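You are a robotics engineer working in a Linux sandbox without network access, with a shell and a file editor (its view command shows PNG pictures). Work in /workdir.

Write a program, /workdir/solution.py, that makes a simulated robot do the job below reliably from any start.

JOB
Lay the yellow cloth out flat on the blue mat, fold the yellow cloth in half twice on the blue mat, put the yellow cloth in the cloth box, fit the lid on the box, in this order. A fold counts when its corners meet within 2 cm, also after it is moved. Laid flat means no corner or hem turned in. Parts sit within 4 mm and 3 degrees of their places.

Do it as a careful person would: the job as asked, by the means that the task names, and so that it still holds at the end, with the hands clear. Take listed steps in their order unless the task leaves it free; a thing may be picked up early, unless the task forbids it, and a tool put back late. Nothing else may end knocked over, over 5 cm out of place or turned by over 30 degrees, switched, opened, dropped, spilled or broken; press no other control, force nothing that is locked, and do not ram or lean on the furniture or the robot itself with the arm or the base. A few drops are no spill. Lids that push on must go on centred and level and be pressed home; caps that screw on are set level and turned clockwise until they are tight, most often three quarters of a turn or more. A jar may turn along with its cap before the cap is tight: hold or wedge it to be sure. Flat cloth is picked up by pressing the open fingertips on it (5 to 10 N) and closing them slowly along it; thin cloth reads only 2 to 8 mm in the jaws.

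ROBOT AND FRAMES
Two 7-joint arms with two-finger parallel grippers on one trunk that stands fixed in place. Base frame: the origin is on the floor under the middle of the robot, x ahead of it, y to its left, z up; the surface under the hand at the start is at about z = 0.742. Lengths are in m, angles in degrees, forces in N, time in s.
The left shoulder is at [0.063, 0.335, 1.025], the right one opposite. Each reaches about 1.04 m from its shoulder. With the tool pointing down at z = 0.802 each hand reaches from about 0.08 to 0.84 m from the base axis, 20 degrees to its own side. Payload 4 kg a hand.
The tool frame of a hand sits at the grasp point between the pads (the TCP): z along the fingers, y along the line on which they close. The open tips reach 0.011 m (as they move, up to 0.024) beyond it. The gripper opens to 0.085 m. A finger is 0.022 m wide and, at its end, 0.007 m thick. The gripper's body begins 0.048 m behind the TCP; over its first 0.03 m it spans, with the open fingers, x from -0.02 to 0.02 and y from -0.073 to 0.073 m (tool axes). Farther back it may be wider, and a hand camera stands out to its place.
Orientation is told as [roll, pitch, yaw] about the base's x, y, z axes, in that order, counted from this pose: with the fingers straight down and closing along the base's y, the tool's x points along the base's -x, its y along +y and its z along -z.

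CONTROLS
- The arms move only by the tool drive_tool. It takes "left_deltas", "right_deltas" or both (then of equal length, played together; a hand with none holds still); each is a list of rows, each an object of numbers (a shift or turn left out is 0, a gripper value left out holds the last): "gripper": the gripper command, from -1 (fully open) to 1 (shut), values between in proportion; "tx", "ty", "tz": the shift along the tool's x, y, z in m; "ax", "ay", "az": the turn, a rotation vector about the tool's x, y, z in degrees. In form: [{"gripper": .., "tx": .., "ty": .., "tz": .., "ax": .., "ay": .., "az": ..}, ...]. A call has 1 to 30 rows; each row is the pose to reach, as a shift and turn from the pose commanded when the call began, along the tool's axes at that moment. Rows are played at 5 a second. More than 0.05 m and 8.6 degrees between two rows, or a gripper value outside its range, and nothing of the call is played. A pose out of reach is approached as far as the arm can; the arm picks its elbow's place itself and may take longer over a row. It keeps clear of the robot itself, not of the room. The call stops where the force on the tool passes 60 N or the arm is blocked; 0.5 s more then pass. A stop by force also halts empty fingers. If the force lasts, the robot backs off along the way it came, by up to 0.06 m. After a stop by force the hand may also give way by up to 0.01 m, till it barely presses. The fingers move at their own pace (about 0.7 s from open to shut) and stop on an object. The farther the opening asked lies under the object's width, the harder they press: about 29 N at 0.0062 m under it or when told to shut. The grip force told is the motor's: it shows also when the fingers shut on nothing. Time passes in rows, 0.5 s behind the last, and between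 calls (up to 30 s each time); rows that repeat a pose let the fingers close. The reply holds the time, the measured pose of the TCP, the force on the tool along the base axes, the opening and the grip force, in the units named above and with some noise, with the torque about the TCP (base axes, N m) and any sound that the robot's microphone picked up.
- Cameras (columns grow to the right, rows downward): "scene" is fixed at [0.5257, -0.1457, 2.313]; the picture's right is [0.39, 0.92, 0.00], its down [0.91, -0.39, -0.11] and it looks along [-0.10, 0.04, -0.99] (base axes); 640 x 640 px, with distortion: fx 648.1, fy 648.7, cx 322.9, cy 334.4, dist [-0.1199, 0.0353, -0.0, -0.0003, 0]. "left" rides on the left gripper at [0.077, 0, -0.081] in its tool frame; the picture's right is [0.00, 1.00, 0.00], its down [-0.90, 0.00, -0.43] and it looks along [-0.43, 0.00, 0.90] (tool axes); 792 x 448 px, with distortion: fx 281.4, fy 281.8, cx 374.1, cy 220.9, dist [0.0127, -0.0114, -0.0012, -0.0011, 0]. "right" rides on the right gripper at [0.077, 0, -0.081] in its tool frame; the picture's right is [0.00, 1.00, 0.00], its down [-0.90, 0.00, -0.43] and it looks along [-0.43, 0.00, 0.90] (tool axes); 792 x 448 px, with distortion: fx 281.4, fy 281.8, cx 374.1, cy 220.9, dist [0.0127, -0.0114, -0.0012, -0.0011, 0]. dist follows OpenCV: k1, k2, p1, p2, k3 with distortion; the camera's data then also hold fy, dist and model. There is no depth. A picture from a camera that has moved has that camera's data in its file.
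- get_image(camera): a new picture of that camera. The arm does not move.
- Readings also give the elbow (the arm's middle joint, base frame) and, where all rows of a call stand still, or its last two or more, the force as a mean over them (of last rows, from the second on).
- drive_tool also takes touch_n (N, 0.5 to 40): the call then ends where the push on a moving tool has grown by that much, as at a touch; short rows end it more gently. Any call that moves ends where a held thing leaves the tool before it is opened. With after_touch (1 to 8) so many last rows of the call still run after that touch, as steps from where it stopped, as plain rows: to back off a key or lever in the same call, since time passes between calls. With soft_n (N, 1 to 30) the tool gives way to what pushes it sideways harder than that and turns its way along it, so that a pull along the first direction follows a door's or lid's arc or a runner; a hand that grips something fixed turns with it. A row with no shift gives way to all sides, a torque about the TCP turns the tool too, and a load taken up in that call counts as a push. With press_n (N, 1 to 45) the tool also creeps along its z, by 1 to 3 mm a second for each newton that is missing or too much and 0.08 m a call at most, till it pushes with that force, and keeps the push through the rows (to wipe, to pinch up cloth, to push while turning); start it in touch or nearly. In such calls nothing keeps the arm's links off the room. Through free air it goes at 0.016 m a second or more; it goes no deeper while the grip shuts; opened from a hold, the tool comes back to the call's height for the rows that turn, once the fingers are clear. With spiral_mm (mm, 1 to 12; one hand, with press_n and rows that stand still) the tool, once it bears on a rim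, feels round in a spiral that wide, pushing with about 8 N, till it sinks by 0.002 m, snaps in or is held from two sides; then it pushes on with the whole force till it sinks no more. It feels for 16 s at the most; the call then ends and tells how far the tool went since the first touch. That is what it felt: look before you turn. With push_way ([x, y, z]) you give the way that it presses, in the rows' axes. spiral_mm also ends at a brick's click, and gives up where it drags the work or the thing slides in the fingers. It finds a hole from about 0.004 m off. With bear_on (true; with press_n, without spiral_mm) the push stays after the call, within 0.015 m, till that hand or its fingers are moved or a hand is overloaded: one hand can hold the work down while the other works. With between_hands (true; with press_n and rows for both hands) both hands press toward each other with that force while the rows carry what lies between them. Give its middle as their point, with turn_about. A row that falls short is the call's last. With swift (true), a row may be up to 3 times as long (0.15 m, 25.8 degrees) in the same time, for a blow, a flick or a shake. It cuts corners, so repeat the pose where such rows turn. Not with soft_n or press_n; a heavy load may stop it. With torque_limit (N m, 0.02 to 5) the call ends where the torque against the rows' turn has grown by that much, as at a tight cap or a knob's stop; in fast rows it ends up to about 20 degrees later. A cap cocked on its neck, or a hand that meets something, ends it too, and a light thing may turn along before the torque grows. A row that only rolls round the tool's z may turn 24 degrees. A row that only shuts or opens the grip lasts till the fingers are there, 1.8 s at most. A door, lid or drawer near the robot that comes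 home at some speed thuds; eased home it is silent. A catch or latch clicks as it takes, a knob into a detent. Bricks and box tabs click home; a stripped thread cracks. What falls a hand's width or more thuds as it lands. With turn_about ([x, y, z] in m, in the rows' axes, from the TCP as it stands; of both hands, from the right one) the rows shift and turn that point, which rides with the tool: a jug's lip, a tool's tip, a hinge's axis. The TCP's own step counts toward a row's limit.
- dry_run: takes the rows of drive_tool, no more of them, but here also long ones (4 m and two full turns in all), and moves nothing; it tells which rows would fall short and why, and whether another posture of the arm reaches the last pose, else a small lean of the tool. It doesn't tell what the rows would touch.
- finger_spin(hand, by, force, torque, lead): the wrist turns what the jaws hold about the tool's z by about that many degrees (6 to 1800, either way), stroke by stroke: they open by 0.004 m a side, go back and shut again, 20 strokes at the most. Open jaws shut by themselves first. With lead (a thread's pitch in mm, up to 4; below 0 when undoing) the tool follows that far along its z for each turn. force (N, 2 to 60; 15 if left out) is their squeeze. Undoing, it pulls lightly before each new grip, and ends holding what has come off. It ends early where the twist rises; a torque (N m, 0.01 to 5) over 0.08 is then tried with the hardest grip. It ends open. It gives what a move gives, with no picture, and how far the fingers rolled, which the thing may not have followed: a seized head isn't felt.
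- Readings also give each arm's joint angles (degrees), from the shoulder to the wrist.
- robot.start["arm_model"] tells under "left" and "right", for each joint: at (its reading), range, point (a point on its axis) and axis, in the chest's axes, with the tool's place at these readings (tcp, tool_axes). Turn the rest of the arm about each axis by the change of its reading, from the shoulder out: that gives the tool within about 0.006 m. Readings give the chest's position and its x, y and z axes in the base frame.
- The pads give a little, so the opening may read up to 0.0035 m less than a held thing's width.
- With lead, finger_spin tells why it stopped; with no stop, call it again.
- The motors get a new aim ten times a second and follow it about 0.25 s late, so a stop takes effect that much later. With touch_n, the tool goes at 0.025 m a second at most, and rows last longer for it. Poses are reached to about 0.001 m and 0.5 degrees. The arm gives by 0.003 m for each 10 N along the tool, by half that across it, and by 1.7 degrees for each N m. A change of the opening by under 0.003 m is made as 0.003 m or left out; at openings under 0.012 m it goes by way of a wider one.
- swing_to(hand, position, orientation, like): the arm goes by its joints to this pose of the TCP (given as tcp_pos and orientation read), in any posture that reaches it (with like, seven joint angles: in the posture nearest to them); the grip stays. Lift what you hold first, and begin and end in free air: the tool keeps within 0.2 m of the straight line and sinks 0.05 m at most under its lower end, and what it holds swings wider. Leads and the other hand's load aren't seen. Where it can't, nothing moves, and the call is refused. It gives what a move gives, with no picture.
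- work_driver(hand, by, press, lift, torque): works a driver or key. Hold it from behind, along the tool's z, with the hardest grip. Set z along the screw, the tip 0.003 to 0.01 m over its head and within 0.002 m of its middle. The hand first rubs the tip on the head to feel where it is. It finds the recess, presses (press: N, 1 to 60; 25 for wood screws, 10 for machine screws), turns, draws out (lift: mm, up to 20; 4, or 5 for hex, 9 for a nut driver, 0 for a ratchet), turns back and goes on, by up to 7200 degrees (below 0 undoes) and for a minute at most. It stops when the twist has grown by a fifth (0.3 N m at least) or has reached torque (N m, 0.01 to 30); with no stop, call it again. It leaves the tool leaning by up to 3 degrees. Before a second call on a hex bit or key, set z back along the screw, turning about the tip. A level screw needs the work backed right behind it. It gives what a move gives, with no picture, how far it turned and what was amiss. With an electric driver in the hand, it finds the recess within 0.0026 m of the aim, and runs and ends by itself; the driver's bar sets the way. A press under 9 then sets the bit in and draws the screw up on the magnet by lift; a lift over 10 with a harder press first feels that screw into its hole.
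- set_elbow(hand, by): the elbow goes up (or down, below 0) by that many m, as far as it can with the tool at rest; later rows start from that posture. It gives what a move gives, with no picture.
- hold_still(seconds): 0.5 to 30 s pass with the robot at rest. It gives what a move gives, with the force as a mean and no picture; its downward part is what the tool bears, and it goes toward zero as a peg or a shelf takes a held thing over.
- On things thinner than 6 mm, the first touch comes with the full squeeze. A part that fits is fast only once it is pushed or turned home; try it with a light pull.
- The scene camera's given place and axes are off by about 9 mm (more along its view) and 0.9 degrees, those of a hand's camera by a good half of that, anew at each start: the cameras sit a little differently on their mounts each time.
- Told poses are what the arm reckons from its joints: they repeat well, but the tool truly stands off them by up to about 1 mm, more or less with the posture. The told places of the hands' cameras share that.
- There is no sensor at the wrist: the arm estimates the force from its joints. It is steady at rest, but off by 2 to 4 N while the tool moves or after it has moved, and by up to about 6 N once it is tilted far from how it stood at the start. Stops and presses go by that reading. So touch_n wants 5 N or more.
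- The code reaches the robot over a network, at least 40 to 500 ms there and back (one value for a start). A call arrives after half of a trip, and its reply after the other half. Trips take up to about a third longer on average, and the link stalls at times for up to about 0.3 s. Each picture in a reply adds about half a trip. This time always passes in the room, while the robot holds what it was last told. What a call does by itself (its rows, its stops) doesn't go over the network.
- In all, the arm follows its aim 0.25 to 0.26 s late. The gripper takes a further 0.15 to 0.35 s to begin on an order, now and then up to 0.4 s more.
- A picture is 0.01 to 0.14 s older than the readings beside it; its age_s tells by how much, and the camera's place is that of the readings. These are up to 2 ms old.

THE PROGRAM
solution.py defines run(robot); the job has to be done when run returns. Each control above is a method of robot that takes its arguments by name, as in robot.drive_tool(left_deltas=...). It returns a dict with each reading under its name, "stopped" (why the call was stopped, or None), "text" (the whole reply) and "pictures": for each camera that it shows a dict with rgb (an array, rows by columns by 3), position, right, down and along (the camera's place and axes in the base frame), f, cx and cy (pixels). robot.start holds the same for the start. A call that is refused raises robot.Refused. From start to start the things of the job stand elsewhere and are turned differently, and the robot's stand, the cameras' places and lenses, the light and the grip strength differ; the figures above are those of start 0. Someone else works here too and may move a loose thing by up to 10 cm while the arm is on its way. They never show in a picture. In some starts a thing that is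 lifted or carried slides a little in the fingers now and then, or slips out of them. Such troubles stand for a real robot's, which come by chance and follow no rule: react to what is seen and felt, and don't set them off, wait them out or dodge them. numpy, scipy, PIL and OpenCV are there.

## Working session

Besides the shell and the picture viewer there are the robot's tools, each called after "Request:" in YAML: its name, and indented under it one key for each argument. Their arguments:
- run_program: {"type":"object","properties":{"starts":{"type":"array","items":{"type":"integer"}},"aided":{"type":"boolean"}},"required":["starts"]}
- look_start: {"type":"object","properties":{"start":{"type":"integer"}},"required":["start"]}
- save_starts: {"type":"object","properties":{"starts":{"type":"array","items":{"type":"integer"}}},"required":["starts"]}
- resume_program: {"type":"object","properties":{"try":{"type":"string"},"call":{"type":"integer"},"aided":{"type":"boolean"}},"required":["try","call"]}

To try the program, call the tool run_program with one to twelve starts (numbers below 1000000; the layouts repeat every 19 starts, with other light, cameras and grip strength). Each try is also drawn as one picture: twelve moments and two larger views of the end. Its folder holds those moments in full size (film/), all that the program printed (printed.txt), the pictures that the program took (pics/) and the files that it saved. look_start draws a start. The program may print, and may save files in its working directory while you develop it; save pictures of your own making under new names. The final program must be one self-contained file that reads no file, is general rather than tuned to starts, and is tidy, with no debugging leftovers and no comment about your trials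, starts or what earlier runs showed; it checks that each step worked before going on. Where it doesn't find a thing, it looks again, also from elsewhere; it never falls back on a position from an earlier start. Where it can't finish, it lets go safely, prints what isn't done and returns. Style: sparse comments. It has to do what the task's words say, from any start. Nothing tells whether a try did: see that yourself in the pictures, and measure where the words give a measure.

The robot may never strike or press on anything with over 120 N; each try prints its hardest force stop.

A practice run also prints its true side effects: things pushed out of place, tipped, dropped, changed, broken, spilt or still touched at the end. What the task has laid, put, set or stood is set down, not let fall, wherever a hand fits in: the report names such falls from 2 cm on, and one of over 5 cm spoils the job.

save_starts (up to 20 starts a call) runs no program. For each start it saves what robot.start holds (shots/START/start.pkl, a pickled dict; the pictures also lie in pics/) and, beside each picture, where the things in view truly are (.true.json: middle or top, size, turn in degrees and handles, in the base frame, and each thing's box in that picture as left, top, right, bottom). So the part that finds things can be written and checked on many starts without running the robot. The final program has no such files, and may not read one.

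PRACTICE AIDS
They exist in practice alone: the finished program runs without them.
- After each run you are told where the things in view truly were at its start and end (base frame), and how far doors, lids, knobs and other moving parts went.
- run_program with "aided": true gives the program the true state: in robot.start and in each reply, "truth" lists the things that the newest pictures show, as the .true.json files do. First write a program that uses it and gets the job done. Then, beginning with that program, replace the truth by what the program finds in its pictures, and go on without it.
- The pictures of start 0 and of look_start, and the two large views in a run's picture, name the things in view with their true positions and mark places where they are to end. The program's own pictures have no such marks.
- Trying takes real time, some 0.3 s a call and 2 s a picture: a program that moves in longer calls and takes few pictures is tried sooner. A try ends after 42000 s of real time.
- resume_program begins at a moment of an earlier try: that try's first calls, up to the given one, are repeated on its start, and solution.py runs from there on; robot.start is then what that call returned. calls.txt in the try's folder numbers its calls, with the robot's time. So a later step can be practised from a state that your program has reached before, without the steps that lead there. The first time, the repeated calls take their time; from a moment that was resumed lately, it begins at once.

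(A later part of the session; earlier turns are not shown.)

```bash
cd /workdir && cat src/b_shape.py src/c_job.py src/d_cloth.py
```

```text
SQUARE, HEM = 0.68, 0.6


def is_yellow(rgb):
    return yellowness(rgb) > 0.08


class Corner:
    """A tip of the outline: its place, the way into the cloth, and how square it is."""

    def __init__(self, xy, inward, score):
        self.xy, self.inward, self.score = xy, inward, score


class Shape:
    """The cloth's outline on the mat."""

    def __init__(self, views, z=0.002):
        self.views = views
        self.grid = Grid((TABLE_EDGE - 0.004, -0.56), (0.28, 0.52), 0.002)
        share = self.grid.share(views, is_yellow, z)
        mask = cv2.morphologyEx((np.nan_to_num(share) > 0.99).astype(np.uint8), cv2.MORPH_CLOSE, np.ones((3, 3)))
        contours = cv2.findContours(mask, cv2.RETR_EXTERNAL, cv2.CHAIN_APPROX_NONE)[0]
        contour = max(contours, key=cv2.contourArea, default=None)
        if contour is None or cv2.contourArea(contour) * self.grid.cell ** 2 < 0.002:
            raise Trouble("the cloth is not in sight")
        self.mask = cv2.drawContours(np.zeros_like(mask), [contour], 0, 1, -1).astype(np.float32)
        self.outline = self.grid.place(contour[:, 0, ::-1])
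        self.cover = self.mask.sum() * self.grid.cell ** 2 / CLOTH ** 2
        self.centre = self.grid.xy[self.mask > 0].mean(0)
        self.loose = np.maximum(self.mask, np.nan_to_num(share, nan=1) > 0).astype(np.float32)

    def sample(self, layer, points):
        cells = ((points - self.grid.low) / self.grid.cell)[..., ::-1].astype(np.float32)
        return cv2.remap(layer, cells.reshape(len(cells), -1, 2), None, cv2.INTER_LINEAR).reshape(cells.shape[:-1])

    def corners(self, radius=0.06):
        """The tips of the outline, the squarest first."""
        angles = np.arange(0, 360, 4)
        fan = heading(angles).T[:, None] * np.linspace(0.012, radius, 8)[:, None]
        cover, loose = (self.sample(m, self.outline[:, None, None] + fan).mean(-1) for m in (self.mask, self.loose))
        off = abs(wrap(angles[:, None] - angles, 360))
        wedge, flanks = off < 45, (off > 45) & (off < 90)
        score = cover @ (wedge / wedge.sum(0)) - loose @ ((off > 45) / flanks.sum(0))
        best = score.max(1) * (self.outline[:, 0] > TABLE_EDGE + 0.007)
        found = []
        for i in np.argsort(-best):
            if best[i] > 0.2 and all(norm(self.outline[i] - c.xy) > 0.05 for c in found):
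                found.append(Corner(self.outline[i], unit(cover[i] @ heading(angles).T), float(best[i])))
        return found

    def hem_near(self, xy):
        """The point of the outline nearest to xy."""
        point = self.outline[np.argmin(norm(self.outline - xy))]
        around = heading(np.arange(0, 360, 10)).T
        return Corner(point, unit(self.sample(self.mask, point + 0.02 * around[None])[0] @ around), 0.0)

    def hem_ends(self, corner):
        """Where the two hems beside a corner cease to run straight, as if there were corners."""
        loop = np.roll(self.outline, -np.argmin(norm(self.outline - corner.xy)), 0)
        for path in (loop, loop[::-1]):
            for k in range(20, len(path)):
                way = unit(path[k] - corner.xy)
                if abs((path[:k] - corner.xy) @ across(way)).max() > 0.014 or unit(path[k] - path[k - 12]) @ way < 0.85:
                    break
            yield Corner(path[k - 8], unit(across(way) * np.sign(corner.inward @ across(way)) - way), HEM)

    def square_corner(self, corner):
        """Where the two hems beside a square corner meet; None if they are not about there."""
        hems = np.array([heading(bearing(corner.inward) + turn) for turn in (-45, 45)])
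        xy = corner.xy
        for span in (0.035, 0.012):
            local = (self.outline - xy) @ hems.T
            beside = [local[(abs(local[:, k]) < span) & (abs(local[:, 1 - k] - span - 0.02) < 0.02), k] for k in (0, 1)]
            if min(map(len, beside)) < 8:
                return None
            xy = xy + np.array([np.median(b) - self.grid.cell / 2 for b in beside]) @ hems
        return Corner(xy, corner.inward, corner.score)

    def rectangle(self):
        """The rectangle that the outline follows best, its yaw within 45 degrees of zero."""
        yaw = wrap(cv2.minAreaRect(np.float32(self.outline * 1000))[2], 90)
        axes = np.array([heading(yaw), heading(yaw + 90)])
        low, high = np.percentile(self.outline @ axes.T, [6, 94], axis=0)
        return Slab((low + high) / 2 @ axes, yaw, high - low + self.grid.cell, 0, 0)

    def misfit(self, slab):
        """How far the outline and the rim of the slab are apart at worst."""
        corners = slab.corners()
        gaps = norm(np.linspace(corners, np.roll(corners, 1, 0), 100).reshape(-1, 1, 2) - self.outline)
        return max(gaps.min(0).max(), gaps.min(1).max())

    def dog_ears(self):
        """The corners of a rectangular outline whose tips are turned in."""
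        slab = self.rectangle()
        corners = [self.square_corner(c) or c for c in (Corner(xy, unit(slab.centre - xy), 1.0) for xy in slab.corners())]
        return [c for c in corners if ((self.outline - c.xy) @ c.inward).min() > 0.0077]

    def about_folded(self, times, misfit):
        """Whether the outline is about that of the cloth lying flat and folded so many times."""
        slab = self.rectangle()
        off = slab.size - CLOTH / np.array([(1, 1), (2, 1), (2, 2)][times])
        return abs(off).max() < 0.0105 and self.misfit(slab) < misfit and self.cover * 2 ** times > 0.955 and not self.overhangs()

    def folded(self, times):
        return self.about_folded(times, 0.018) if times else self.about_folded(0, 0.014) and not self.dog_ears()

    def overhangs(self):
        return self.outline[:, 0].min() < TABLE_EDGE + 0.002


# ---------------------------------------------------------------- the job

LID_PARK = np.array([-0.08, 0.43])
KNOB_HEIGHT, KNOB_GRIP = 0.038, 0.017
FROM_HEM, PINCH = 0.016, 0.041
FAR_HEM = 0.135
STEPS = ("laying the cloth flat", "the first fold", "the second fold", "putting the cloth in the box", "fitting the lid")

# How a fold is laid down: ahead, z, turn of both hands, lean of the right one, opening.
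# The turn and the lean keep the lower half from lagging behind the upper one.
FIRST_LAY = ((-0.16, 0.17, 0, 0, 0), (-0.12, 0.148, 0, 0, 0), (-0.03, 0.08, 0, 0, 0), (0.02, 0.035, 0, 0, 0), (0.065, 0.012, 0, 0, 0),
             (0.077, 0.012, 0, 0, 0.03), (0.092, 0.012, 0, 0, 0.06), (0.115, 0.012, 0, 0, 0.06), (0.115, 0.07, 0, 0, 0.06))
SECOND_LAY = ((-0.16, 0.172, 0, 0, 0), (-0.12, 0.158, 0, 0, 0), (-0.03, 0.095, -2, 0, 0), (0.02, 0.04, -5, 18, 0), (0.06, 0.016, -8, 38, 0),
              (0.09, 0.012, -11, 42, 0), (0.102, 0.017, -11, 34, 0.03), (0.117, 0.012, -11, 0, 0.06), (0.14, 0.012, -11, 0, 0.06),
              (0.14, 0.07, -11, 0, 0.06))

# A pinch at a corner. inset: from the corner to the fingers. carry: the yaw at which the cloth leads to the other hand.
Hold = namedtuple("Hold", "yaw tilt inset carry cost")


class Job:
    def __init__(self, robot):
        self.robot, self.frame = robot, Frame()
        self.arms = Arms(robot, self.frame)
        self.mounts = {camera: np.zeros(6) for camera in ("scene",) + HANDS}
        self.lid = self.box = None
        self.lid_sag = 0.0
        self.held = {}
        self.done = 0

    def look(self, camera):
        picture = self.robot.get_image(camera=camera)["pictures"][camera]
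        return View(picture, self.frame, self.mounts[camera], camera if camera in HANDS else None)

    def bearing_from_shoulder(self, hand, xy):
        return bearing(xy - self.frame.from_base(self.arms.shoulder[hand])[:2])

    def easy_yaw(self, hand, xy, spare=25):
        """A yaw near zero that the wrist takes over xy."""
        side = SIDE[hand]
        return side * max(0.0, side * self.bearing_from_shoulder(hand, xy) + spare)

    def move(self, step=0.045, **paths):
        self.arms.move(paths, step)

    def rise(self, hand, z=0.11):
        return spot(z=max(z, self.arms.at[hand][2]))

    def travel(self, goals, z=0.09):
        """Take hands through free air to new places, one after the other where they would come close."""
        arms = self.arms
        start = {h: np.where(np.arange(7) == 2, max(z, at[2]), at) for h, at in arms.at.items()}
        end = {h: np.where(np.isnan(goals[h]), start[h], goals[h]) if h in goals else start[h] for h in HANDS}
        plans = [[start, end]] + [[start, {**start, h: end[h]}, end] for h in HANDS]
        plan = max(plans, key=lambda stages: min(0.03, *(arms.clearance({h: a[h] + u * (b[h] - a[h]) for h in HANDS})
                                                         for a, b in zip(stages, stages[1:]) for u in np.linspace(0.1, 0.9, 9))))
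        self.move(**{h: [stage[h] for stage in plan] for h in goals})

    def viewpoint(self, hand, xy, z=0.3):
        return spot(xy, z, self.easy_yaw(hand, np.array(xy), 10), OPEN, (0, 0))

    def park(self, hand):
        self.travel({hand: self.viewpoint(hand, (-0.1, 0.43 * SIDE[hand]))})

    # ------------------------------------------------------------ getting ready

    def get_ready(self):
        arms = self.arms
        with suppress(Trouble):
            self.move(**{h: spot(self.frame.from_base(arms.shoulder[h] + [0.32, -0.02 * SIDE[h], 0]), 0.31, grip=OPEN) for h in HANDS})
        for hand in HANDS:
            arms.swing_home(hand)
        views = [self.look(h) for h in HANDS]
        self.find_mat(views)
        self.find_box_and_lid()
        views += self.calibrate()
        self.refine_mat(views)

    def find_mat(self, views):
        mat = locate_mat(views) or locate_mat(views + [self.look("scene")])
        if mat is None:
            raise Trouble("the mat is not in sight")
        self.frame.shift(mat.centre, mat.yaw)
        self.refine_mat(views)

    def refine_mat(self, views):
        mat = Slab((0, 0), 0, MAT, 0, 0)
        if fit_slabs([(mat, views, blueness, 0.08)])[0] > 0.4:
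            self.frame.shift(mat.centre, mat.yaw)
            for slab in filter(None, (self.lid, self.box)):
                slab.centre, slab.yaw = (slab.centre - mat.centre) @ turn_z(mat.yaw)[:2, :2], slab.yaw - mat.yaw
        self.arms.adopt()
        dbg("mat", self.frame.origin, bearing(self.frame.axes[:, 0]), _T.get("blue mat"))  #DBG

    def find_box_and_lid(self):
        self.move(**{h: spot((-0.06, 0.3 * SIDE[h]), 0.33, self.easy_yaw(h, np.array([-0.06, 0.3 * SIDE[h]])), OPEN, (0, 0)) for h in HANDS})
        views = [self.look(h) for h in HANDS]
        self.lid = locate_lid(views)
        self.box = self.lid and locate_box(views, self.lid)
        if not self.box:
            raise Trouble("the box or its lid is not in sight")

    def calibrate(self):
        """Measure how the hand cameras sit, on the lid and on the box."""
        slabs = {"left": self.lid, "right": self.box}
        views = {h: [] for h in HANDS}
        for turn, z, aside in ((175, 0.27, 0), (100, 0.22, 0), (25, 0.27, 0.1), (25, 0.27, -0.1)):
            self.move(**{h: spot(s.centre + [0, aside], z, self.easy_yaw(h, s.centre, turn)) for h, s in slabs.items()})
            for h in HANDS:
                views[h].append(self.look(h))
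        for h, slab in slabs.items():
            quality = fit_slabs([(slab, views[h], whiteness, 0.15)], [self.mounts[h]])
            dbg("calib", h, quality, self.mounts[h], slab.centre, slab.yaw, slab.size)  #DBG
        dbg_truth(self.frame, "box lid"); dbg_truth(self.frame, "cloth box"); dbg_state(self)  #DBG
        return views["left"] + views["right"]

    # ------------------------------------------------------------ handling cloth

    @property
    def middle(self):
        """The y at which the cloth is laid: halfway between box and lid."""
        return (self.box.corners()[:, 1].max() + LID_PARK[1] - LID / 2) / 2

    def survey(self):
        for x, apart in ((-0.09, 0.15), (-0.09, 0.18), (-0.05, 0.34)):
            places = {h: self.viewpoint(h, (x, self.middle + apart * SIDE[h]), 0.33) for h in HANDS}
            with suppress(Trouble):
                self.travel(places)
                for hand in filter(self.arms.awkward, HANDS):
                    with suppress(self.robot.Refused):
                        dbg("SWING", hand)  #DBG
                        self.arms.swing_home(hand)
                        self.travel({hand: places[hand]})
                shape = Shape([self.look(h) for h in HANDS]); dbg_shape(self, shape, "survey"); return shape  #DBG
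                return Shape([self.look(h) for h in HANDS])
        raise Trouble("the cloth is not in sight")

    def survey_with(self, hand):
        views = []
        for y in (0.22, 0.04):
            self.travel({hand: self.viewpoint(hand, (-0.11, self.middle + SIDE[hand] * y), 0.33)})
            views.append(self.look(hand))
        shape = Shape(views[::-1]); dbg_shape(self, shape, "survey1"); return shape  #DBG
        return Shape(views)

    def holds(self, hand, corner, partner=None):
        """The pinches that close about along one of the corner's hems, the handiest first.

        partner: where the other hand holds the cloth."""
        side, inward = SIDE[hand], bearing(corner.inward)
        toward = self.bearing_from_shoulder(hand, corner.xy + 0.04 * corner.inward)
        swing = wrap(-90 * side - (inward if partner is None else bearing(partner - corner.xy)), 360)
        options = []
        for quarter, skew in product(range(4), range(-40, 41, 10)):
            turn = (side * (inward + 45 + 90 * quarter + skew - toward) + 3) % 360 - 3
            yaw, along = toward + side * turn, 45 if quarter % 2 else -45
            inset = 0.048 * heading(inward + along) + 0.026 * heading(inward - along) if corner.score >= HEM else 0.03 * corner.inward
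            xy = corner.xy + inset
            tilt = self.arms.level_tilt(hand, xy, yaw, 28) if turn < 280 and self.box.distance(xy) > 0.035 else None
            if tilt is None:
                continue
            camera = np.array([[0.1, 0.025, -0.11], [0.1, -0.025, -0.11]]) @ (self.arms.leaning(tilt) @ turn_z(yaw) @ DOWN).T
            carry = side * (yaw + swing) if partner is not None else 50 + wrap(side * (yaw + swing) - 50, 360)
            twist = abs(carry - np.clip(carry, 0, 100))
            if xy[0] + camera[:, 0].max() < SIGN_X and twist < 100:
                cost = 2 * abs(skew) + norm(tilt) + twist + 0.6 * abs(carry - (90 if partner is not None else 45))
                options.append(Hold(yaw, tilt, inset, side * carry, cost))
        return sorted(options, key=lambda hold: hold.cost)

    def two_holds(self, corners):
        """The handiest pinches, by hand, that leave each other room; None if there are none."""
        pairs = product(*(self.holds(h, corners[h], corners[OTHER[h]].xy)[:14] for h in HANDS))
        for pair in sorted(pairs, key=lambda pair: pair[0].cost + pair[1].cost):
            holds = dict(zip(HANDS, pair))
            if self.arms.clearance({h: self.over(corners[h], holds[h]) for h in HANDS}) > 0.005:
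                return holds
        return None

    @staticmethod
    def over(corner, hold, z=0.09, grip=OPEN):
        return spot(corner.xy + hold.inset, z, hold.yaw, grip, hold.tilt)

    def touch(self, hands):
        self.move(0.02, **{h: spot(z=min(0.014, self.arms.at[h][2])) for h in hands})
        for hand in hands:
            if not self.arms.move({hand: spot(z=-0.018)}, 0.004, touch_n=6):
                raise Trouble("the fingers did not meet the mat")

    def slide_fingers(self, widths, press, still=0):
        """Open or shut the fingers slowly while their tips press on the cloth. still: the way to a finger that stays in place."""
        paths = {}
        for h, width in widths.items():
            at = self.arms.at[h]
            first, last = max(at[6], 0.015), max(width, 0.015)
            steps = [0] * int(at[6] == 0) + list(np.linspace(first, last, 1 + round(abs(last - first) / 0.005)))
            paths[h] = [spot(at[:2] + still * (at[6] - w) / 2, grip=w,
                             z=at[2] - press + finger_shortfall(at[6]) - finger_shortfall(w) + 0.0003 * (k % 2))
                        for k, w in enumerate(steps)] + [spot(grip=width)]
        self.move(**paths)

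    def pinch_here(self, hands, press, still=0, thickest=0.006):
        """Press the open fingertips on the cloth, shut them and lift a little. Returns the hands that got nothing."""
        arms = self.arms
        self.touch(hands)
        self.held.update({h: arms.at[h][3] for h in hands})
        with suppress(Slipped):
            self.slide_fingers(dict.fromkeys(hands, 0), press, still)
        lift = [spot(z=0.015, grip=0), spot()]
        paths = {h: lift for h in hands}
        anew = {h: [spot(z=arms.at[h][2] + 0.001), spot(grip=0.014), spot(), spot(grip=0), spot(), *lift] for h in hands}
        for _ in range(3):
            with suppress(Slipped):
                self.move(0.01, **paths)
            dbg("GRIP", _, *[f"{h[0]}:{arms.width(h) * 1000:.1f}/{arms.squeeze(h):.0f}" for h in paths])  #DBG
            paths = {h: anew[h] for h in hands if arms.width(h) > 0.0007 and (arms.squeeze(h) < 8 or arms.width(h) > thickest)}
            if not paths:
                break
        empty = [h for h in hands if arms.width(h) < 0.0007]
        if empty: dbg("MISS", empty)  #DBG
        for h in empty:
            del self.held[h]
        return empty

    def corner_under(self, hand, corner):
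        """The corner as it is seen from close by."""
        near = Shape([self.look(hand)])
        seen = (corner.score > SQUARE and near.square_corner(corner)
                or min(near.corners(0.04) + [near.hem_near(corner.xy)], key=lambda c: norm(c.xy - corner.xy) - 0.02 * (c.score > 0)))
        dbg_map("close", self, near.views, [seen.xy, corner.xy], [near.outline]); dbg("close", hand, corner.xy, seen.xy, round(seen.score, 2))  #DBG
        if norm(seen.xy - corner.xy) > 0.025 or seen.inward @ corner.inward < (0.5 if seen.score else 0):
            raise Trouble("the cloth is no longer where it was seen")
        return Corner(seen.xy, corner.inward, corner.score)

    def pinch(self, corners, holds):
        """Pinch up the top layer at these corners."""
        for attempt in range(3):
            self.travel({h: self.over(c, holds[h]) for h, c in corners.items()})
            corners = {h: self.corner_under(h, c) for h, c in corners.items()}
            self.move(0.03, **{h: self.over(c, holds[h], 0.05, PINCH + 0.004 * attempt) for h, c in corners.items()})
            empty = self.pinch_here(corners, 0.0025 + 0.0007 * attempt)
            self.held.update({h: holds[h].carry for h in corners if h not in empty})
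            if not empty:
                return
            corners = {h: Corner(corners[h].xy, corners[h].inward, 0.5) for h in empty}
        raise Trouble("the cloth could not be pinched")

    def check_holds(self):
        for hand in self.held:
            if self.arms.width(hand) < 0.0004:
                raise Trouble(f"the {hand} hand has lost the cloth")

    def release(self, width):
        """Set the pinched cloth down and draw the pleat out with the opening fingers."""
        hands = list(self.held)
        self.touch(hands)
        self.slide_fingers(dict.fromkeys(hands, width), 0.0018)
        self.held = {}
        self.move(0.02, **{h: spot(z=0.06) for h in hands})

    def unhand(self, hands):
        self.held = {h: yaw for h, yaw in self.held.items() if h not in hands}
        self.move(0.025, **{h: [spot(grip=max(0.055, self.arms.at[h][6])), spot(), self.rise(h, 0.08)] for h in hands})

    def holding(self, hand, x, aside, z, lean=0):
        """A waypoint on the hand's own side at which the held cloth leads toward the other hand."""
        side, xy = SIDE[hand], np.array([x, self.middle + SIDE[hand] * aside])
        return spot(xy, z, side * np.clip(side * self.held[hand], side * self.easy_yaw(hand, xy, 0), 100), None, (0, side * lean))

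    def pair(self, x, z, gap):
        return {h: self.holding(h, x, gap / 2, z, np.clip(300 * (0.27 - gap), 0, 25)) for h in HANDS}

    def move_pair(self, waypoints, step=0.03, **options):
        self.arms.move({h: [w[h] for w in waypoints] for h in HANDS}, step, **options)
        self.check_holds()

    def gap(self):
        return norm(self.arms.tip("left") - self.arms.tip("right"))

    def trail(self, hand):
        """Hang the cloth from one hand and draw it out along the mat."""
        path = ((-0.02, -0.06, max(0.3, self.arms.at[hand][2])), (0.07, -0.19, 0.45), (0.06, -0.17, 0.44),
                (-0.04, 0.0, 0.29), (-0.135, 0.16, 0.11), (-0.17, 0.22, 0.025), (-0.17, 0.22, 0.015))
        self.move(0.03, **{hand: [self.rise(hand)] + [self.holding(hand, *point) for point in path]})
        self.check_holds()

    def let_go(self):
        """Bring whatever cloth the hands still hold down on the mat, and open them."""
        arms = self.arms
        for most in (2, 1, 1):
            with suppress(Trouble):
                held = [h for h in self.held if 0.0003 < arms.width(h) < 0.02][:most]
                self.held = {h: self.held[h] for h in held}
                for h in set(HANDS) - set(held):
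                    self.open_hand(h, 0.055)
                    self.move(**{h: self.rise(h, 0.07)})
                astray = any(arms.at[h][2] > 0.06 or arms.at[h][0] < TABLE_EDGE + 0.045 for h in held)
                if astray and len(held) == 1:
                    self.park(OTHER[held[0]])
                    self.trail(held[0])
                elif astray:
                    shift = [-0.05, self.middle] - np.mean([arms.at[h][:2] for h in held], 0)
                    self.move(0.025, **{h: [spot(arms.at[h][:2] + shift), spot(z=0.04)] for h in held})
                break
        self.unhand(HANDS)
```

```bash
cd /workdir && cat src/e_spread.py; cat dev/x32.py; cat dev/x29.py; cat build.py
```

```text
    # ------------------------------------------------------------ laying the cloth flat

    def lay(self):
        """Lift the cloth, draw it taut and drag it down over the mat.

        What comes down as a whole sheet is drawn on till the held hem is past the table's edge, where its pleat can drop out."""
        way = unit(self.arms.at["left"][:2] - self.arms.at["right"][:2])

        def aloft(gap):
            return {h: spot([-0.03, self.middle] + SIDE[h] * way * gap / 2, 0.37) for h in HANDS}

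        self.move_pair([{h: self.rise(h, 0.1) for h in HANDS}, aloft(max(0.17, self.gap() - 0.01))])
        if way[1] < 0.9:
            self.move_pair([aloft(0.34)], 0.004, touch_n=5)
        self.move_pair([self.pair(0.06, 0.37, np.clip(self.gap() - 0.01, 0.17, 0.27))])
        self.move_pair([self.pair(0.06, 0.37, 0.42)], 0.004, touch_n=5)
        gap = self.gap() - 0.005
        dbg("gap", gap, self.held); _A[0] = 0; snap(self, "taut")  #DBG
        self.move_pair([self.pair(x, z, gap) for x, z in [(0.14, 0.37)] * 4 + [(0.135, 0.31), (-0.1, 0.13)]], 0.025)
        whole = gap > 0.24 and self.covers((0.065, self.middle - 0.14), (0.105, self.middle + 0.14))
        self.move_pair([self.pair(TABLE_EDGE + (-0.035 if whole else 0.05), 0.025, gap)], 0.025)
        self.unhand(HANDS)

    def covers(self, low, high):
        share = Grid(low, high, 0.004).share([self.look(h) for h in HANDS], is_yellow)
        dbg("WHOLE", "%.2f %.2f" % (np.nanmean(share), np.isfinite(share).mean())); dbg_truth(self.frame)  #DBG
        return np.nansum(share) > 0.8 * max(np.isfinite(share).sum(), share.size / 3)

    @staticmethod
    def side_tips(shape, held):
        """Places on the sides of the drawn-out cloth, first those that stick out most."""
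        distance = norm(shape.outline - held)
        aside = across(unit(shape.outline[np.argmax(distance)] - held))
        flank = sorted(shape.outline[abs(distance - 0.26) < 0.03], key=lambda xy: xy @ aside)
        tips = [c for c in shape.corners() if 0.19 < norm(c.xy - held) < 0.35] + [shape.hem_near(xy) for xy in flank[:1] + flank[-1:]]
        return sorted(tips, key=lambda c: -abs((c.xy - held) @ aside) - 0.15 * c.score)

    def open_out(self, shape):
        """Draw the cloth out by one corner, then lay it from that corner and one of its sides."""
        options = [(c, hold) for c in shape.corners() for hold in self.holds("left", c)[:1]]
        if not options:
            return self.fetch(shape)
        corner, hold = max(options, key=lambda option: option[0].score + 2 * norm(option[0].xy - shape.centre))
        self.park("right")
        self.pinch({"left": corner}, {"left": hold})
        self.trail("left")
        self.move(left=spot(tilt=(0, 22)))
        left = self.arms.at["left"]
        for corner in self.side_tips(self.survey_with("right"), left[:2]):
            for hold in self.holds("right", corner, left[:2])[:6]:
                if self.arms.clearance({"left": left, "right": self.over(corner, hold)}) > 0:
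                    dbg("pick", corner.xy, corner.score, hold)  #DBG
                    self.pinch({"right": corner}, {"right": hold})
                    return self.lay()
        self.unhand(["left"])

    def fetch(self, shape):
        """Pinch the cloth where it is easiest to reach, also in the box, and bring it to the middle of the mat."""
        room = np.minimum(cv2.distanceTransform(shape.mask.astype(np.uint8), cv2.DIST_L2, 3) * shape.grid.cell, 0.035)
        ease = np.minimum(room, abs(self.box.distance(shape.grid.xy)) - 0.015) - 0.02 * norm(shape.grid.xy - [-0.08, self.middle])
        xy = shape.grid.xy[np.unravel_index(np.argmax(ease), ease.shape)]
        hand = "left" if xy[1] > self.middle else "right"
        self.park(OTHER[hand])
        self.travel({hand: spot(xy, 0.1, self.easy_yaw(hand, xy, 60), 0.05, (0, 0))}, 0.1)
        self.arms.move({hand: spot(z=-0.018)}, 0.004, touch_n=6)
        self.held[hand] = self.arms.at[hand][3]
        self.slide_fingers({hand: 0}, 0.003)
        self.move(0.03, **{hand: spot(z=0.36)})
        self.trail(hand)
        self.unhand([hand])

    def hem_to_lift(self, shape):
        """The ends of the best stretch of hem that begins at a square corner, and their holds; None if none shows."""
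        corners = [c for c in shape.corners() if c.score > (HEM if shape.cover > 0.45 else SQUARE)]
        pairs = list(permutations(corners, 2))
        pairs += [pair for c in corners if c.score > SQUARE for end in shape.hem_ends(c) for pair in permutations((c, end))]
        options = []
        for left, right in pairs:
            length, along = norm(left.xy - right.xy), unit(left.xy - right.xy)
            inner = across(along) * np.sign((shape.centre - left.xy) @ across(along))
            if 0.21 < length < 0.37 and along[1] > -0.3 and min(left.inward @ unit(inner - along), right.inward @ unit(inner + along)) > 0.88:
                ends = {"left": left, "right": right}
                if holds := self.two_holds(ends):
                    merit = 2 * length + sum(c.score + c.xy[0] - holds[h].cost / 600 for h, c in ends.items()) / 2
                    options.append((merit, ends, holds))
        return max(options, key=lambda option: option[0])[1:] if options else None

    @staticmethod
    def far_corners(shape):
        """The two far corners by hand, if the cloth lies in its full width and hangs over the table's edge."""
        slab = shape.rectangle()
        if shape.overhangs() and slab.size[0] > 0.22 and 0.32 < slab.size[1] < 0.39 and shape.cover * CLOTH ** 2 > 0.9 * slab.size.prod():
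            ways = {h: heading(slab.yaw + 45 * SIDE[h]) for h in HANDS}
            return {h: Corner(shape.outline[np.argmax(shape.outline @ way)], -way, 0.0) for h, way in ways.items()}
        return None

    @staticmethod
    def slack_diagonal(shape):
        """Where four square corners show, the two that lie across the shorter diagonal, by hand; else None."""
        corners = sorted([c for c in shape.corners()[:4] if c.score > 0.72], key=lambda c: bearing(c.xy - shape.centre))
        if len(corners) < 4 or shape.cover < 0.8:
            return None
        ends = min((corners[::2], corners[1::2]), key=lambda ends: norm(ends[0].xy - ends[1].xy))
        if 0.012 < CLOTH * 2 ** 0.5 - norm(ends[0].xy - ends[1].xy) < 0.09:
            return dict(zip(HANDS, sorted(ends, key=lambda c: -c.xy[1])))
        return None

    def drag(self, corners, shifts):
        """Press the shut fingertips on two corners and move them through these shifts."""
        places = {h: c.xy + 0.026 * c.inward for h, c in corners.items()}
        self.travel({h: spot(xy, 0.06, self.easy_yaw(h, xy, 10), 0, (0, 0)) for h, xy in places.items()})
        self.touch(HANDS)
        self.move(0.01, **{h: [spot(z=self.arms.at[h][2] - 0.0012)] + [spot(xy + shift) for shift in shifts[h]] + [spot()] for h, xy in places.items()})
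        self.move(0.02, **{h: spot(z=0.06) for h in HANDS})

    def stretch(self, corners):
        span = corners["left"].xy - corners["right"].xy
        self.drag(corners, {h: [SIDE[h] * unit(span) * (CLOTH * 2 ** 0.5 - norm(span)) / 2] for h in HANDS})

    def draw_in(self, corners):
        """Draw the far hem taut and on, till the whole cloth is on the mat."""
        span = corners["left"].xy - corners["right"].xy
        width = min(norm(span) + 0.025, CLOTH + 0.002)
        self.drag(corners, {h: [SIDE[h] * unit(span) * (width - norm(span)) / 2, [FAR_HEM, self.middle + SIDE[h] * width / 2] - c.xy]
                            for h, c in corners.items()})

    def brush(self, corner):
        """Sweep a turned-in tip outward, with the shut fingers just clear of the cloth, and press it flat."""
        hand = "left" if corner.xy[1] > self.middle else "right"
        start, end = (corner.xy + depth * corner.inward for depth in (0.07, 0.012))
        self.travel({hand: spot(start, 0.06, self.easy_yaw(hand, start, 10), 0, (0, 0))})
        self.touch([hand])
        self.move(0.008, **{hand: [spot(z=self.arms.at[hand][2] + 0.0015), spot(end)]})
        tr(self, "swept")  #DBG
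        self.touch([hand])
        self.move(0.02, **{hand: spot(z=0.06)})
        tr(self, "pressed")  #DBG

    def spread(self, shape):
        """Work on the cloth till it lies flat."""
        lays = stretches = 0
        for _ in range(24):
            far, diagonal = self.far_corners(shape), self.slack_diagonal(shape)
            try:
                if self.box.distance(shape.centre) < 0.03:
                    self.fetch(shape)
                elif far and stretches < 2:
                    dbg("STEP draw")  #DBG
                    stretches += 1
                    self.draw_in(far)
                elif shape.about_folded(0, 0.03) and shape.dog_ears() and stretches < 3:
                    dbg("STEP brush")  #DBG
                    stretches += 1
                    self.brush(min(shape.dog_ears(), key=lambda c: c.xy[0]))
                elif diagonal and stretches < 3:
                    dbg("STEP stretch")  #DBG
                    stretches += 1
                    self.stretch(diagonal)
                elif lays < (6 if shape.cover > 0.6 else 3) and (hem := self.hem_to_lift(shape)):
                    dbg("STEP", "hem" if min(c.score for c in hem[0].values()) == HEM else "edge", "%.0f" % (100 * norm(hem[0]["left"].xy - hem[0]["right"].xy))); dbg([c.xy for c in hem[0].values()], hem[1])  #DBG
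                    lays, stretches = lays + 1, 0
                    self.pinch(*hem)
                    self.lay()
                else:
                    dbg("STEP open")  #DBG
                    lays = stretches = 0
                    self.open_out(shape)
            except Trouble as trouble:
                dbg("TROUBLE", trouble)  #DBG
                self.let_go()
            shape = self.survey()
            if shape.folded(0):
                return shape
        raise Trouble("the cloth does not lie flat")

def run(robot):
    job = self = dbg_resume(robot); arms = job.arms; _LIMIT[0] = _N[0] + 90
    try:
        for h in HANDS: arms.at[h][3] = wrap(arms.at[h][3], 360)
        slab = self.survey().rectangle(); _A[0] = slab.yaw
        out = heading(slab.yaw); hem, crease = (slab.centre + s * out * slab.size[0] / 2 for s in (-1, 1))
        self.travel({"right": spot(hem + 0.02 * out, 0.05, slab.yaw, 0.06, -14 * out), "left": spot(crease - FROM_HEM * out, 0.08, slab.yaw + 180, PINCH, 4 * out)}, 0.05)
        hem, crease = self.edge_under("right", hem, -out), self.edge_under("left", crease, out)
        P = crease - 0.002 * out
        self.move(0.025, left=spot(P, 0.025, tilt=0 * out)); snap(self, "pre", ["left"])
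        self.pinch_here(["left"], 0.0022); snap(self, "post", ["left"])
        for pull in (0, 0.015, 0.03, 0.04):
            self.move(0.008, left=spot(P + pull * out, 0.012), right=spot(hem + (pull + 0.01) * out, 0.04)); snap(self, "pull%d" % (pull * 1000))
        h2 = self.edge_under("right", hem + pull * out, -out)
        self.move(0.025, right=spot(h2 + 0.012 * out, 0.02, tilt=0 * out))
        self.pinch_here(["right"], -0.003); snap(self, "q")
        self.fold((hem + crease) / 2 - 0.01 * across(out), -across(out), SECOND_LAY)
        self.top_view(self.survey().rectangle())
    except Exception:
        dbg(_tb.format_exc()); print(_tb.format_exc()[-60:])

def run(robot):
    robot = DbgRobot(robot); job = Job(robot); _LIMIT[0] = 420
    try:
        job.get_ready(); job.carry_lid(LID_PARK)
        while True:
            job.pack_cloth(); dbg("STEP packed")
    except Exception:
        dbg(_tb.format_exc()); print(_tb.format_exc()[-40:])
import sys, re, glob, json, pickle
final = '--final' in sys.argv
mains = [a for a in sys.argv[1:] if not a.startswith('--')]
parts = sorted(glob.glob('/workdir/src/[a-z]_*.py'))
parts += mains
text = ''.join(open(p).read() for p in parts)
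if final:
    text = ''.join(l for l in text.splitlines(True) if '#DBG' not in l)
else:
    extra = open('/workdir/src/dbg.py').read()
    for a in sys.argv:
        if a.startswith('--resume='):
            run, call = a[9:].split(':'); call = int(call)
            st = json.load(open(f'/workdir/runs/{run}/state.json'))
            if 'origin' not in st: st = st[str(max([int(k) for k in st if int(k) <= call + 2] or [min(map(int, st))]))]
            am = pickle.load(open('/workdir/shots/%d/start.pkl' % (int(run.split('start')[1]) % 19), 'rb'))['arm_model']
            st.update(call=call, arm_model={h: {'point': [list(map(float, p)) for p in am[h]['point']]} for h in ('left', 'right')})
            extra += 'RESUME = ' + repr(st) + '\n'
    text = text.replace('\nclass Trouble(', extra + '\nclass Trouble(', 1)
compile(text, 'solution.py', 'exec')
open('/workdir/solution.py', 'w').write(text)
print(len(text.splitlines()), 'lines')
```

```bash
cd /workdir && ls -lt dev | head -90; ls runs | sed 's/_start.*//' | uniq -c | awk '{printf "%s:%s ", $2, $1}'
```

```text
total 372
-rw-r--r-- 1 agent agent  1398 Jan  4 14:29 x32.py
-rw-r--r-- 1 agent agent  1592 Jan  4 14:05 x31.py
-rw-r--r-- 1 agent agent  1443 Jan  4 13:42 x30.py
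-rw-r--r-- 1 agent agent  1147 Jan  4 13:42 balls.py
-rw-r--r-- 1 agent agent  1573 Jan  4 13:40 f2s.py
-rw-r--r-- 1 agent agent   290 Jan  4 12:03 x29.py
-rw-r--r-- 1 agent agent  3469 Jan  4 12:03 mock.py
drwxr-xr-x 2 agent agent  4096 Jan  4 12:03 src_v7
-rw-r--r-- 1 agent agent  1410 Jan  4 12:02 qs.py
-rw-r--r-- 1 agent agent  1242 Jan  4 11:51 x28.py
-rw-r--r-- 1 agent agent  2576 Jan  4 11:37 x27.py
-rw-r--r-- 1 agent agent  1042 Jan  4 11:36 ears.py
-rw-r--r-- 1 agent agent  2189 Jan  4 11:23 x26.py
-rw-r--r-- 1 agent agent  1912 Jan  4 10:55 x25.py
-rw-r--r-- 1 agent agent  1565 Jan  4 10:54 fv.py
-rw-r--r-- 1 agent agent  1421 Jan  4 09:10 hems.py
drwxr-xr-x 2 agent agent  4096 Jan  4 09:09 src_v6
-rw-r--r-- 1 agent agent  8649 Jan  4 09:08 f_fold_off16.py
-rw-r--r-- 1 agent agent  2102 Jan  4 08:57 x24.py
-rw-r--r-- 1 agent agent   529 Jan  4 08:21 x23.py
-rw-r--r-- 1 agent agent  1426 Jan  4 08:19 f2.py
-rw-r--r-- 1 agent agent  1258 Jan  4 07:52 x22.py
drwxr-xr-x 2 agent agent  4096 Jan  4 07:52 src_v5
-rw-r--r-- 1 agent agent  1355 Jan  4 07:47 trails.py
-rw-r--r-- 1 agent agent   564 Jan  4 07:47 stages.py
-rw-r--r-- 1 agent agent  1162 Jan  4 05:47 x21.py
-rw-r--r-- 1 agent agent   737 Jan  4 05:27 x20.py
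-rw-r--r-- 1 agent agent  1259 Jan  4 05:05 x19.py
-rw-r--r-- 1 agent agent   890 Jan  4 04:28 x18.py
drwxr-xr-x 2 agent agent  4096 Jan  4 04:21 src_v4
-rwxr-xr-x 1 agent agent   129 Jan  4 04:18 k.sh
-rw-r--r-- 1 agent agent   386 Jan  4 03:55 x17.py
-rw-r--r-- 1 agent agent   963 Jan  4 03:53 picks.py
-rw-r--r-- 1 agent agent   432 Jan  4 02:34 ed.py
drwxr-xr-x 2 agent agent  4096 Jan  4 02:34 src_v3
-rw-r--r-- 1 agent agent  1459 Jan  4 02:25 x16.py
-rw-r--r-- 1 agent agent  1481 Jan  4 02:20 x15.py
-rw-r--r-- 1 agent agent  1509 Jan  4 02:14 x14.py
-rw-r--r-- 1 agent agent   683 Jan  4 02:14 snaps.py
-rw-r--r-- 1 agent agent  1250 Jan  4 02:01 corner.py
-rw-r--r-- 1 agent agent  1215 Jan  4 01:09 plan.py
drwxr-xr-x 2 agent agent  4096 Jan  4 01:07 src_v2
-rw-r--r-- 1 agent agent  1280 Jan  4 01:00 off.py
-rw-r--r-- 1 agent agent   533 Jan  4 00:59 kin.py
-rw-r--r-- 1 agent agent   465 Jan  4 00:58 posture.py
-rw-r--r-- 1 agent agent   903 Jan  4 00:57 grabs.py
-rw-r--r-- 1 agent agent   721 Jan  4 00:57 sides.py
-rw-r--r-- 1 agent agent   833 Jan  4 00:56 zoom.py
-rw-r--r-- 1 agent agent  1439 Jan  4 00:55 folds.py
-rw-r--r-- 1 agent agent  1050 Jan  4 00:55 pick.py
-rwxr-xr-x 1 agent agent   227 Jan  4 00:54 c.sh
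-rw-r--r-- 1 agent agent  1154 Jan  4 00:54 seq.py
-rw-r--r-- 1 agent agent    16 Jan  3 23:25 x13.py
-rwxr-xr-x 1 agent agent   292 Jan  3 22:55 ev.sh
-rw-r--r-- 1 agent agent   396 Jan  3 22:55 x12.py
drwxr-xr-x 2 agent agent  4096 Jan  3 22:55 src_v1
-rw-r--r-- 1 agent agent  1745 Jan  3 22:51 x11.py
-rw-r--r-- 1 agent agent  1032 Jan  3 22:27 x10.py
-rw-r--r-- 1 agent agent  2113 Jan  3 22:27 x9_m3.py
-rw-r--r-- 1 agent agent  2113 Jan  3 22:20 x9.py
-rw-r--r-- 1 agent agent   862 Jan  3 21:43 raw.py
-rw-r--r-- 1 agent agent   272 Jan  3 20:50 x8.py
-rw-r--r-- 1 agent agent 20631 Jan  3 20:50 c_job_old.py
-rw-r--r-- 1 agent agent   641 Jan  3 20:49 clear.py
-rw-r--r-- 1 agent agent  2437 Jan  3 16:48 x7.py
-rw-r--r-- 1 agent agent  1768 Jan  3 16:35 x6.py
-rw-r--r-- 1 agent agent  2816 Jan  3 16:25 x5.py
-rwxr-xr-x 1 agent agent   362 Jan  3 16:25 l2.sh
-rw-r--r-- 1 agent agent  2447 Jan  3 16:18 x4.py
-rw-r--r-- 1 agent agent  1729 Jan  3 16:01 x3.py
-rw-r--r-- 1 agent agent  1772 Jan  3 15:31 x2.py
-rw-r--r-- 1 agent agent   944 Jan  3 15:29 maps.py
-rwxr-xr-x 1 agent agent   395 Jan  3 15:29 sm.sh
-rw-r--r-- 1 agent agent   243 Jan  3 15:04 x1.py
-rwxr-xr-x 1 agent agent   342 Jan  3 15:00 lg.sh
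-rw-r--r-- 1 agent agent  1013 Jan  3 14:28 e6.py
-rw-r--r-- 1 agent agent  7791 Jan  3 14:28 lib0.py
-rw-r--r-- 1 agent agent  1074 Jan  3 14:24 e5.py
-rw-r--r-- 1 agent agent   729 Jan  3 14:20 e4.py
-rw-r--r-- 1 agent agent   736 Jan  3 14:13 e3.py
-rw-r--r-- 1 agent agent  1347 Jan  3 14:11 mont.py
-rw-r--r-- 1 agent agent  1135 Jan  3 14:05 arm.py
-rw-r--r-- 1 agent agent  1760 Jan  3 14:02 e2.py
-rw-r--r-- 1 agent agent   819 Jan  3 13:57 e1.py
-rw-r--r-- 1 agent agent  1231 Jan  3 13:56 geo.py
002:1 003:3 004:3 005:1 006:1 007:1 008:1 009:12 010:3 011:3 012:6 013:1 014:1 015:1 016:1 017:1 018:1 019:1 020:1 021:1 022:1 023:1 024:1 025:1 026:1 027:1 028:1 029:1 030:1 031:1 032:12 033:1 034:12 035:12 036:1 037:1 038:1 039:1 040:12 041:1 042:1 043:1 044:1 045:1 046:1 047:1 048:1 049:1 050:1 051:1 052:1 053:1 054:12 055:1 056:1 057:1 058:1 059:12 060:1 061:1 062:1 063:1 064:12 065:1 066:1 067:1 068:1 069:1 
```

```bash
cd /workdir && for v in dev/src_v*; do echo "== $v"; grep -A22 "def fold_again" $v/f_fold.py | head -30; done 2>/dev/null | head -120
```

```text
== dev/src_v1
    def fold_again(self, slab):
        body = heading(self.askew - 90)
        corners = self.edge_corners(slab, body)
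        holds = {h: self.plan_hold(h, corners[h], CAMERAS_OUT, 4) for h in HANDS}
        if not all(holds.values()):
            raise Trouble("the cloth is out of reach")
        self.travel({h: self.over(corners[h], holds[h]) for h in HANDS})
        self.close_on({h: self.beside(self.corner_under(h, corners[h]), holds[h], FROM_HEM + 0.002) for h in HANDS}, holds, -0.005, 0.06, 0.003)
        if min(map(self.arms.width, HANDS)) < 0.0025:
            raise Trouble("the fingers did not gather both layers")
        foot, body = self.fold(np.array([self.near + 0.13, self.middle + 0.03]), body)
        dbg_map("open", self, [self.look("right")]); dbg_truth(self.frame); dbg_state(self)  #DBG
        self.press_ridge(HANDS, foot, body)

    def press_ridge(self, hands, hem, body):
        """Press down the ridge that a pinch has left along a hem."""
        at = self.arms.at
        on_hem = {h: at[h][:2] - (at[h][:2] - hem) @ body * body for h in hands}
        self.move(0.02, **{h: [spot(xy + 0.038 * body, grip=0), spot(z=0.035)] for h, xy in on_hem.items()})
        self.move(0.008, **{h: [spot(xy + 0.031 * body, 0.015), spot(xy + 0.028 * body, 0.003)] for h, xy in on_hem.items()})
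        self.move(0.02, **{h: spot(z=0.06) for h in hands})
== dev/src_v2
    def fold_again(self, slab):
        """Fold across the first crease. At the open edge the fingers bear on the lower layer, which brings the upper one along."""
        out = heading(slab.yaw)
        crease, hem = (slab.centre + side * out * slab.size[0] / 2 for side in (1, -1))
        self.travel({"left": spot(crease - FROM_HEM * out, 0.08, slab.yaw + 180, 0.055, 4 * out),
                     "right": spot(hem + 0.013 * out, 0.08, slab.yaw, 0.055, (0, 0))})
        crease = self.edge_under("left", crease, out)
        hem = self.bare_lower_layer(self.edge_under("right", hem, -out), -out)
        aside = 0.002 * across(out)
        self.move(0.025, left=spot(crease - FROM_HEM * out + aside, 0.025), right=spot(hem + 0.0127 * out + aside, 0.016, tilt=-14 * out))
        snap(self, "bare")  #DBG
        self.pinch_ridge()
        ends = np.array([[hem + inside * out + way * across(out) for inside in np.linspace(0.015, 0.045, 9)] for way in (0.166, -0.166)])
        if is_yellow(self.look("right").sample(at_height(ends, 0.002))[0]).mean(1).max() > 0.5:
            self.release()
            raise Trouble("the lower layer has not come along")
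        self.fold(slab.centre - 0.05 * across(out), -across(out))

    def stow(self, slab):
        """Gather all layers at the second crease and lay the cloth in the box."""
        body = heading(slab.yaw + 90)
        edge, hold = slab.centre - body * slab.size[1] / 2, Hold(slab.yaw - 180, 0, -90)
        self.park("left")
== dev/src_v3
    def fold_again(self, slab):
        """Fold across the first crease. At the open edge the fingers bear on the lower layer, which brings the upper one along."""
        out = heading(slab.yaw)
        crease, hem = (slab.centre + side * out * slab.size[0] / 2 for side in (1, -1))
        self.travel({"left": spot(crease - FROM_HEM * out, 0.08, slab.yaw + 180, PINCH, 4 * out),
                     "right": spot(hem + 0.013 * out, 0.08, slab.yaw, PINCH, (0, 0))})
        crease = self.edge_under("left", crease, out)
        hem = self.bare_lower_layer(self.edge_under("right", hem, -out), -out)
        self.move(0.025, left=spot(crease - FROM_HEM * out, 0.025), right=spot(hem + 0.0127 * out, 0.016, tilt=-14 * out))
        snap(self, "bare")  #DBG
        self.pinch_ridge()
        self.fold(slab.centre - 0.05 * across(out), -across(out))

    def stow(self, slab):
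        """Gather all layers at the second crease and lay the cloth in the box."""
        body = heading(slab.yaw + 90)
        edge = slab.centre - body * slab.size[1] / 2
        self.park("left")
        self.measure_box()
        self.travel({"right": spot(edge + 0.03 * body, 0.09, slab.yaw - 180, 0.065, (0, 0))})
        seen = Shape([self.look("right")]).hem_near(edge)
        if norm(seen.xy - edge) > 0.008:
            raise Trouble("the cloth is no longer where it was seen")
== dev/src_v4
    def fold_again(self, slab):
        """Fold across the first crease. At the open edge the fingers bear on the lower layer, which brings the upper one along."""
        out = heading(slab.yaw)
        crease, hem = (slab.centre + side * out * slab.size[0] / 2 for side in (1, -1))
        self.travel({"left": spot(crease - FROM_HEM * out, 0.08, slab.yaw + 180, PINCH, 4 * out),
                     "right": spot(hem - 0.01 * out, 0.08, slab.yaw, PINCH, (0, 0))})
        hem = self.bare_lower_layer(crease, self.edge_under("right", hem, -out), out)
        self.move(left=spot(hem + (CLOTH / 2 - FROM_HEM) * out))
        crease = self.edge_under("left", hem + CLOTH / 2 * out, out)
        self.move(0.025, left=spot(crease - FROM_HEM * out, 0.025), right=spot(hem + 0.0127 * out, 0.016, tilt=-14 * out))
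        snap(self, "bare")  #DBG
        if self.pinch_ridge(FOUR_LAYERS):
            self.fold(slab.centre - 0.05 * across(out), -across(out))

    def stow(self, slab):
        """Gather all layers at the second crease and lay the cloth in the box."""
        body = heading(slab.yaw + 90)
        edge = slab.centre - body * slab.size[1] / 2
        self.park("left")
        self.measure_box()
        self.travel({"right": spot(edge + 0.03 * body, 0.09, slab.yaw - 180, 0.065, (0, 0))})
        seen = Shape([self.look("right")]).hem_near(edge)
        if norm(seen.xy - edge) > 0.008:
== dev/src_v5
    def fold_again(self, slab):
        """Fold across the first crease. At the open edge a strip of the lower layer is bared, so that leaning fingertips bear on both."""
        out = heading(slab.yaw)
        hem = slab.centre - out * slab.size[0] / 2
        for attempt in range(6):
            self.travel({"right": spot(hem + 0.02 * out, 0.05, slab.yaw, PINCH, -14 * out)}, 0.05)
            hem, strip = self.strip_under(hem, out)
            tr(self, "drag")  #DBG
            crease = hem + slab.size[0] * out
            if strip > 0.005:
                break
            if attempt or strip:
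                self.draw_back({"left": crease}, out, 0.0085 - strip)
            else:
                self.draw_back({h: crease + 0.12 * SIDE[h] * across(out) for h in HANDS}, out, 0.02)
        self.travel({"left": spot(crease - FROM_HEM * out, 0.08, slab.yaw + 180, PINCH, 4 * out)}, 0.05)
        hem, crease = self.edge_under("right", hem, -out), self.edge_under("left", crease, out)
        lean = np.degrees(np.arctan2(LAYER, max(strip, 0.004)))
        self.move(0.025, left=spot(crease - FROM_HEM * out, 0.025), right=spot(hem + 0.009 * out, 0.016, tilt=-lean * out))
        if self.pinch_ridge():
            self.fold((hem + crease) / 2 - 0.01 * across(out), -across(out), 45)

    def stow(self, slab):
== dev/src_v6
    def fold_again(self, slab):
```

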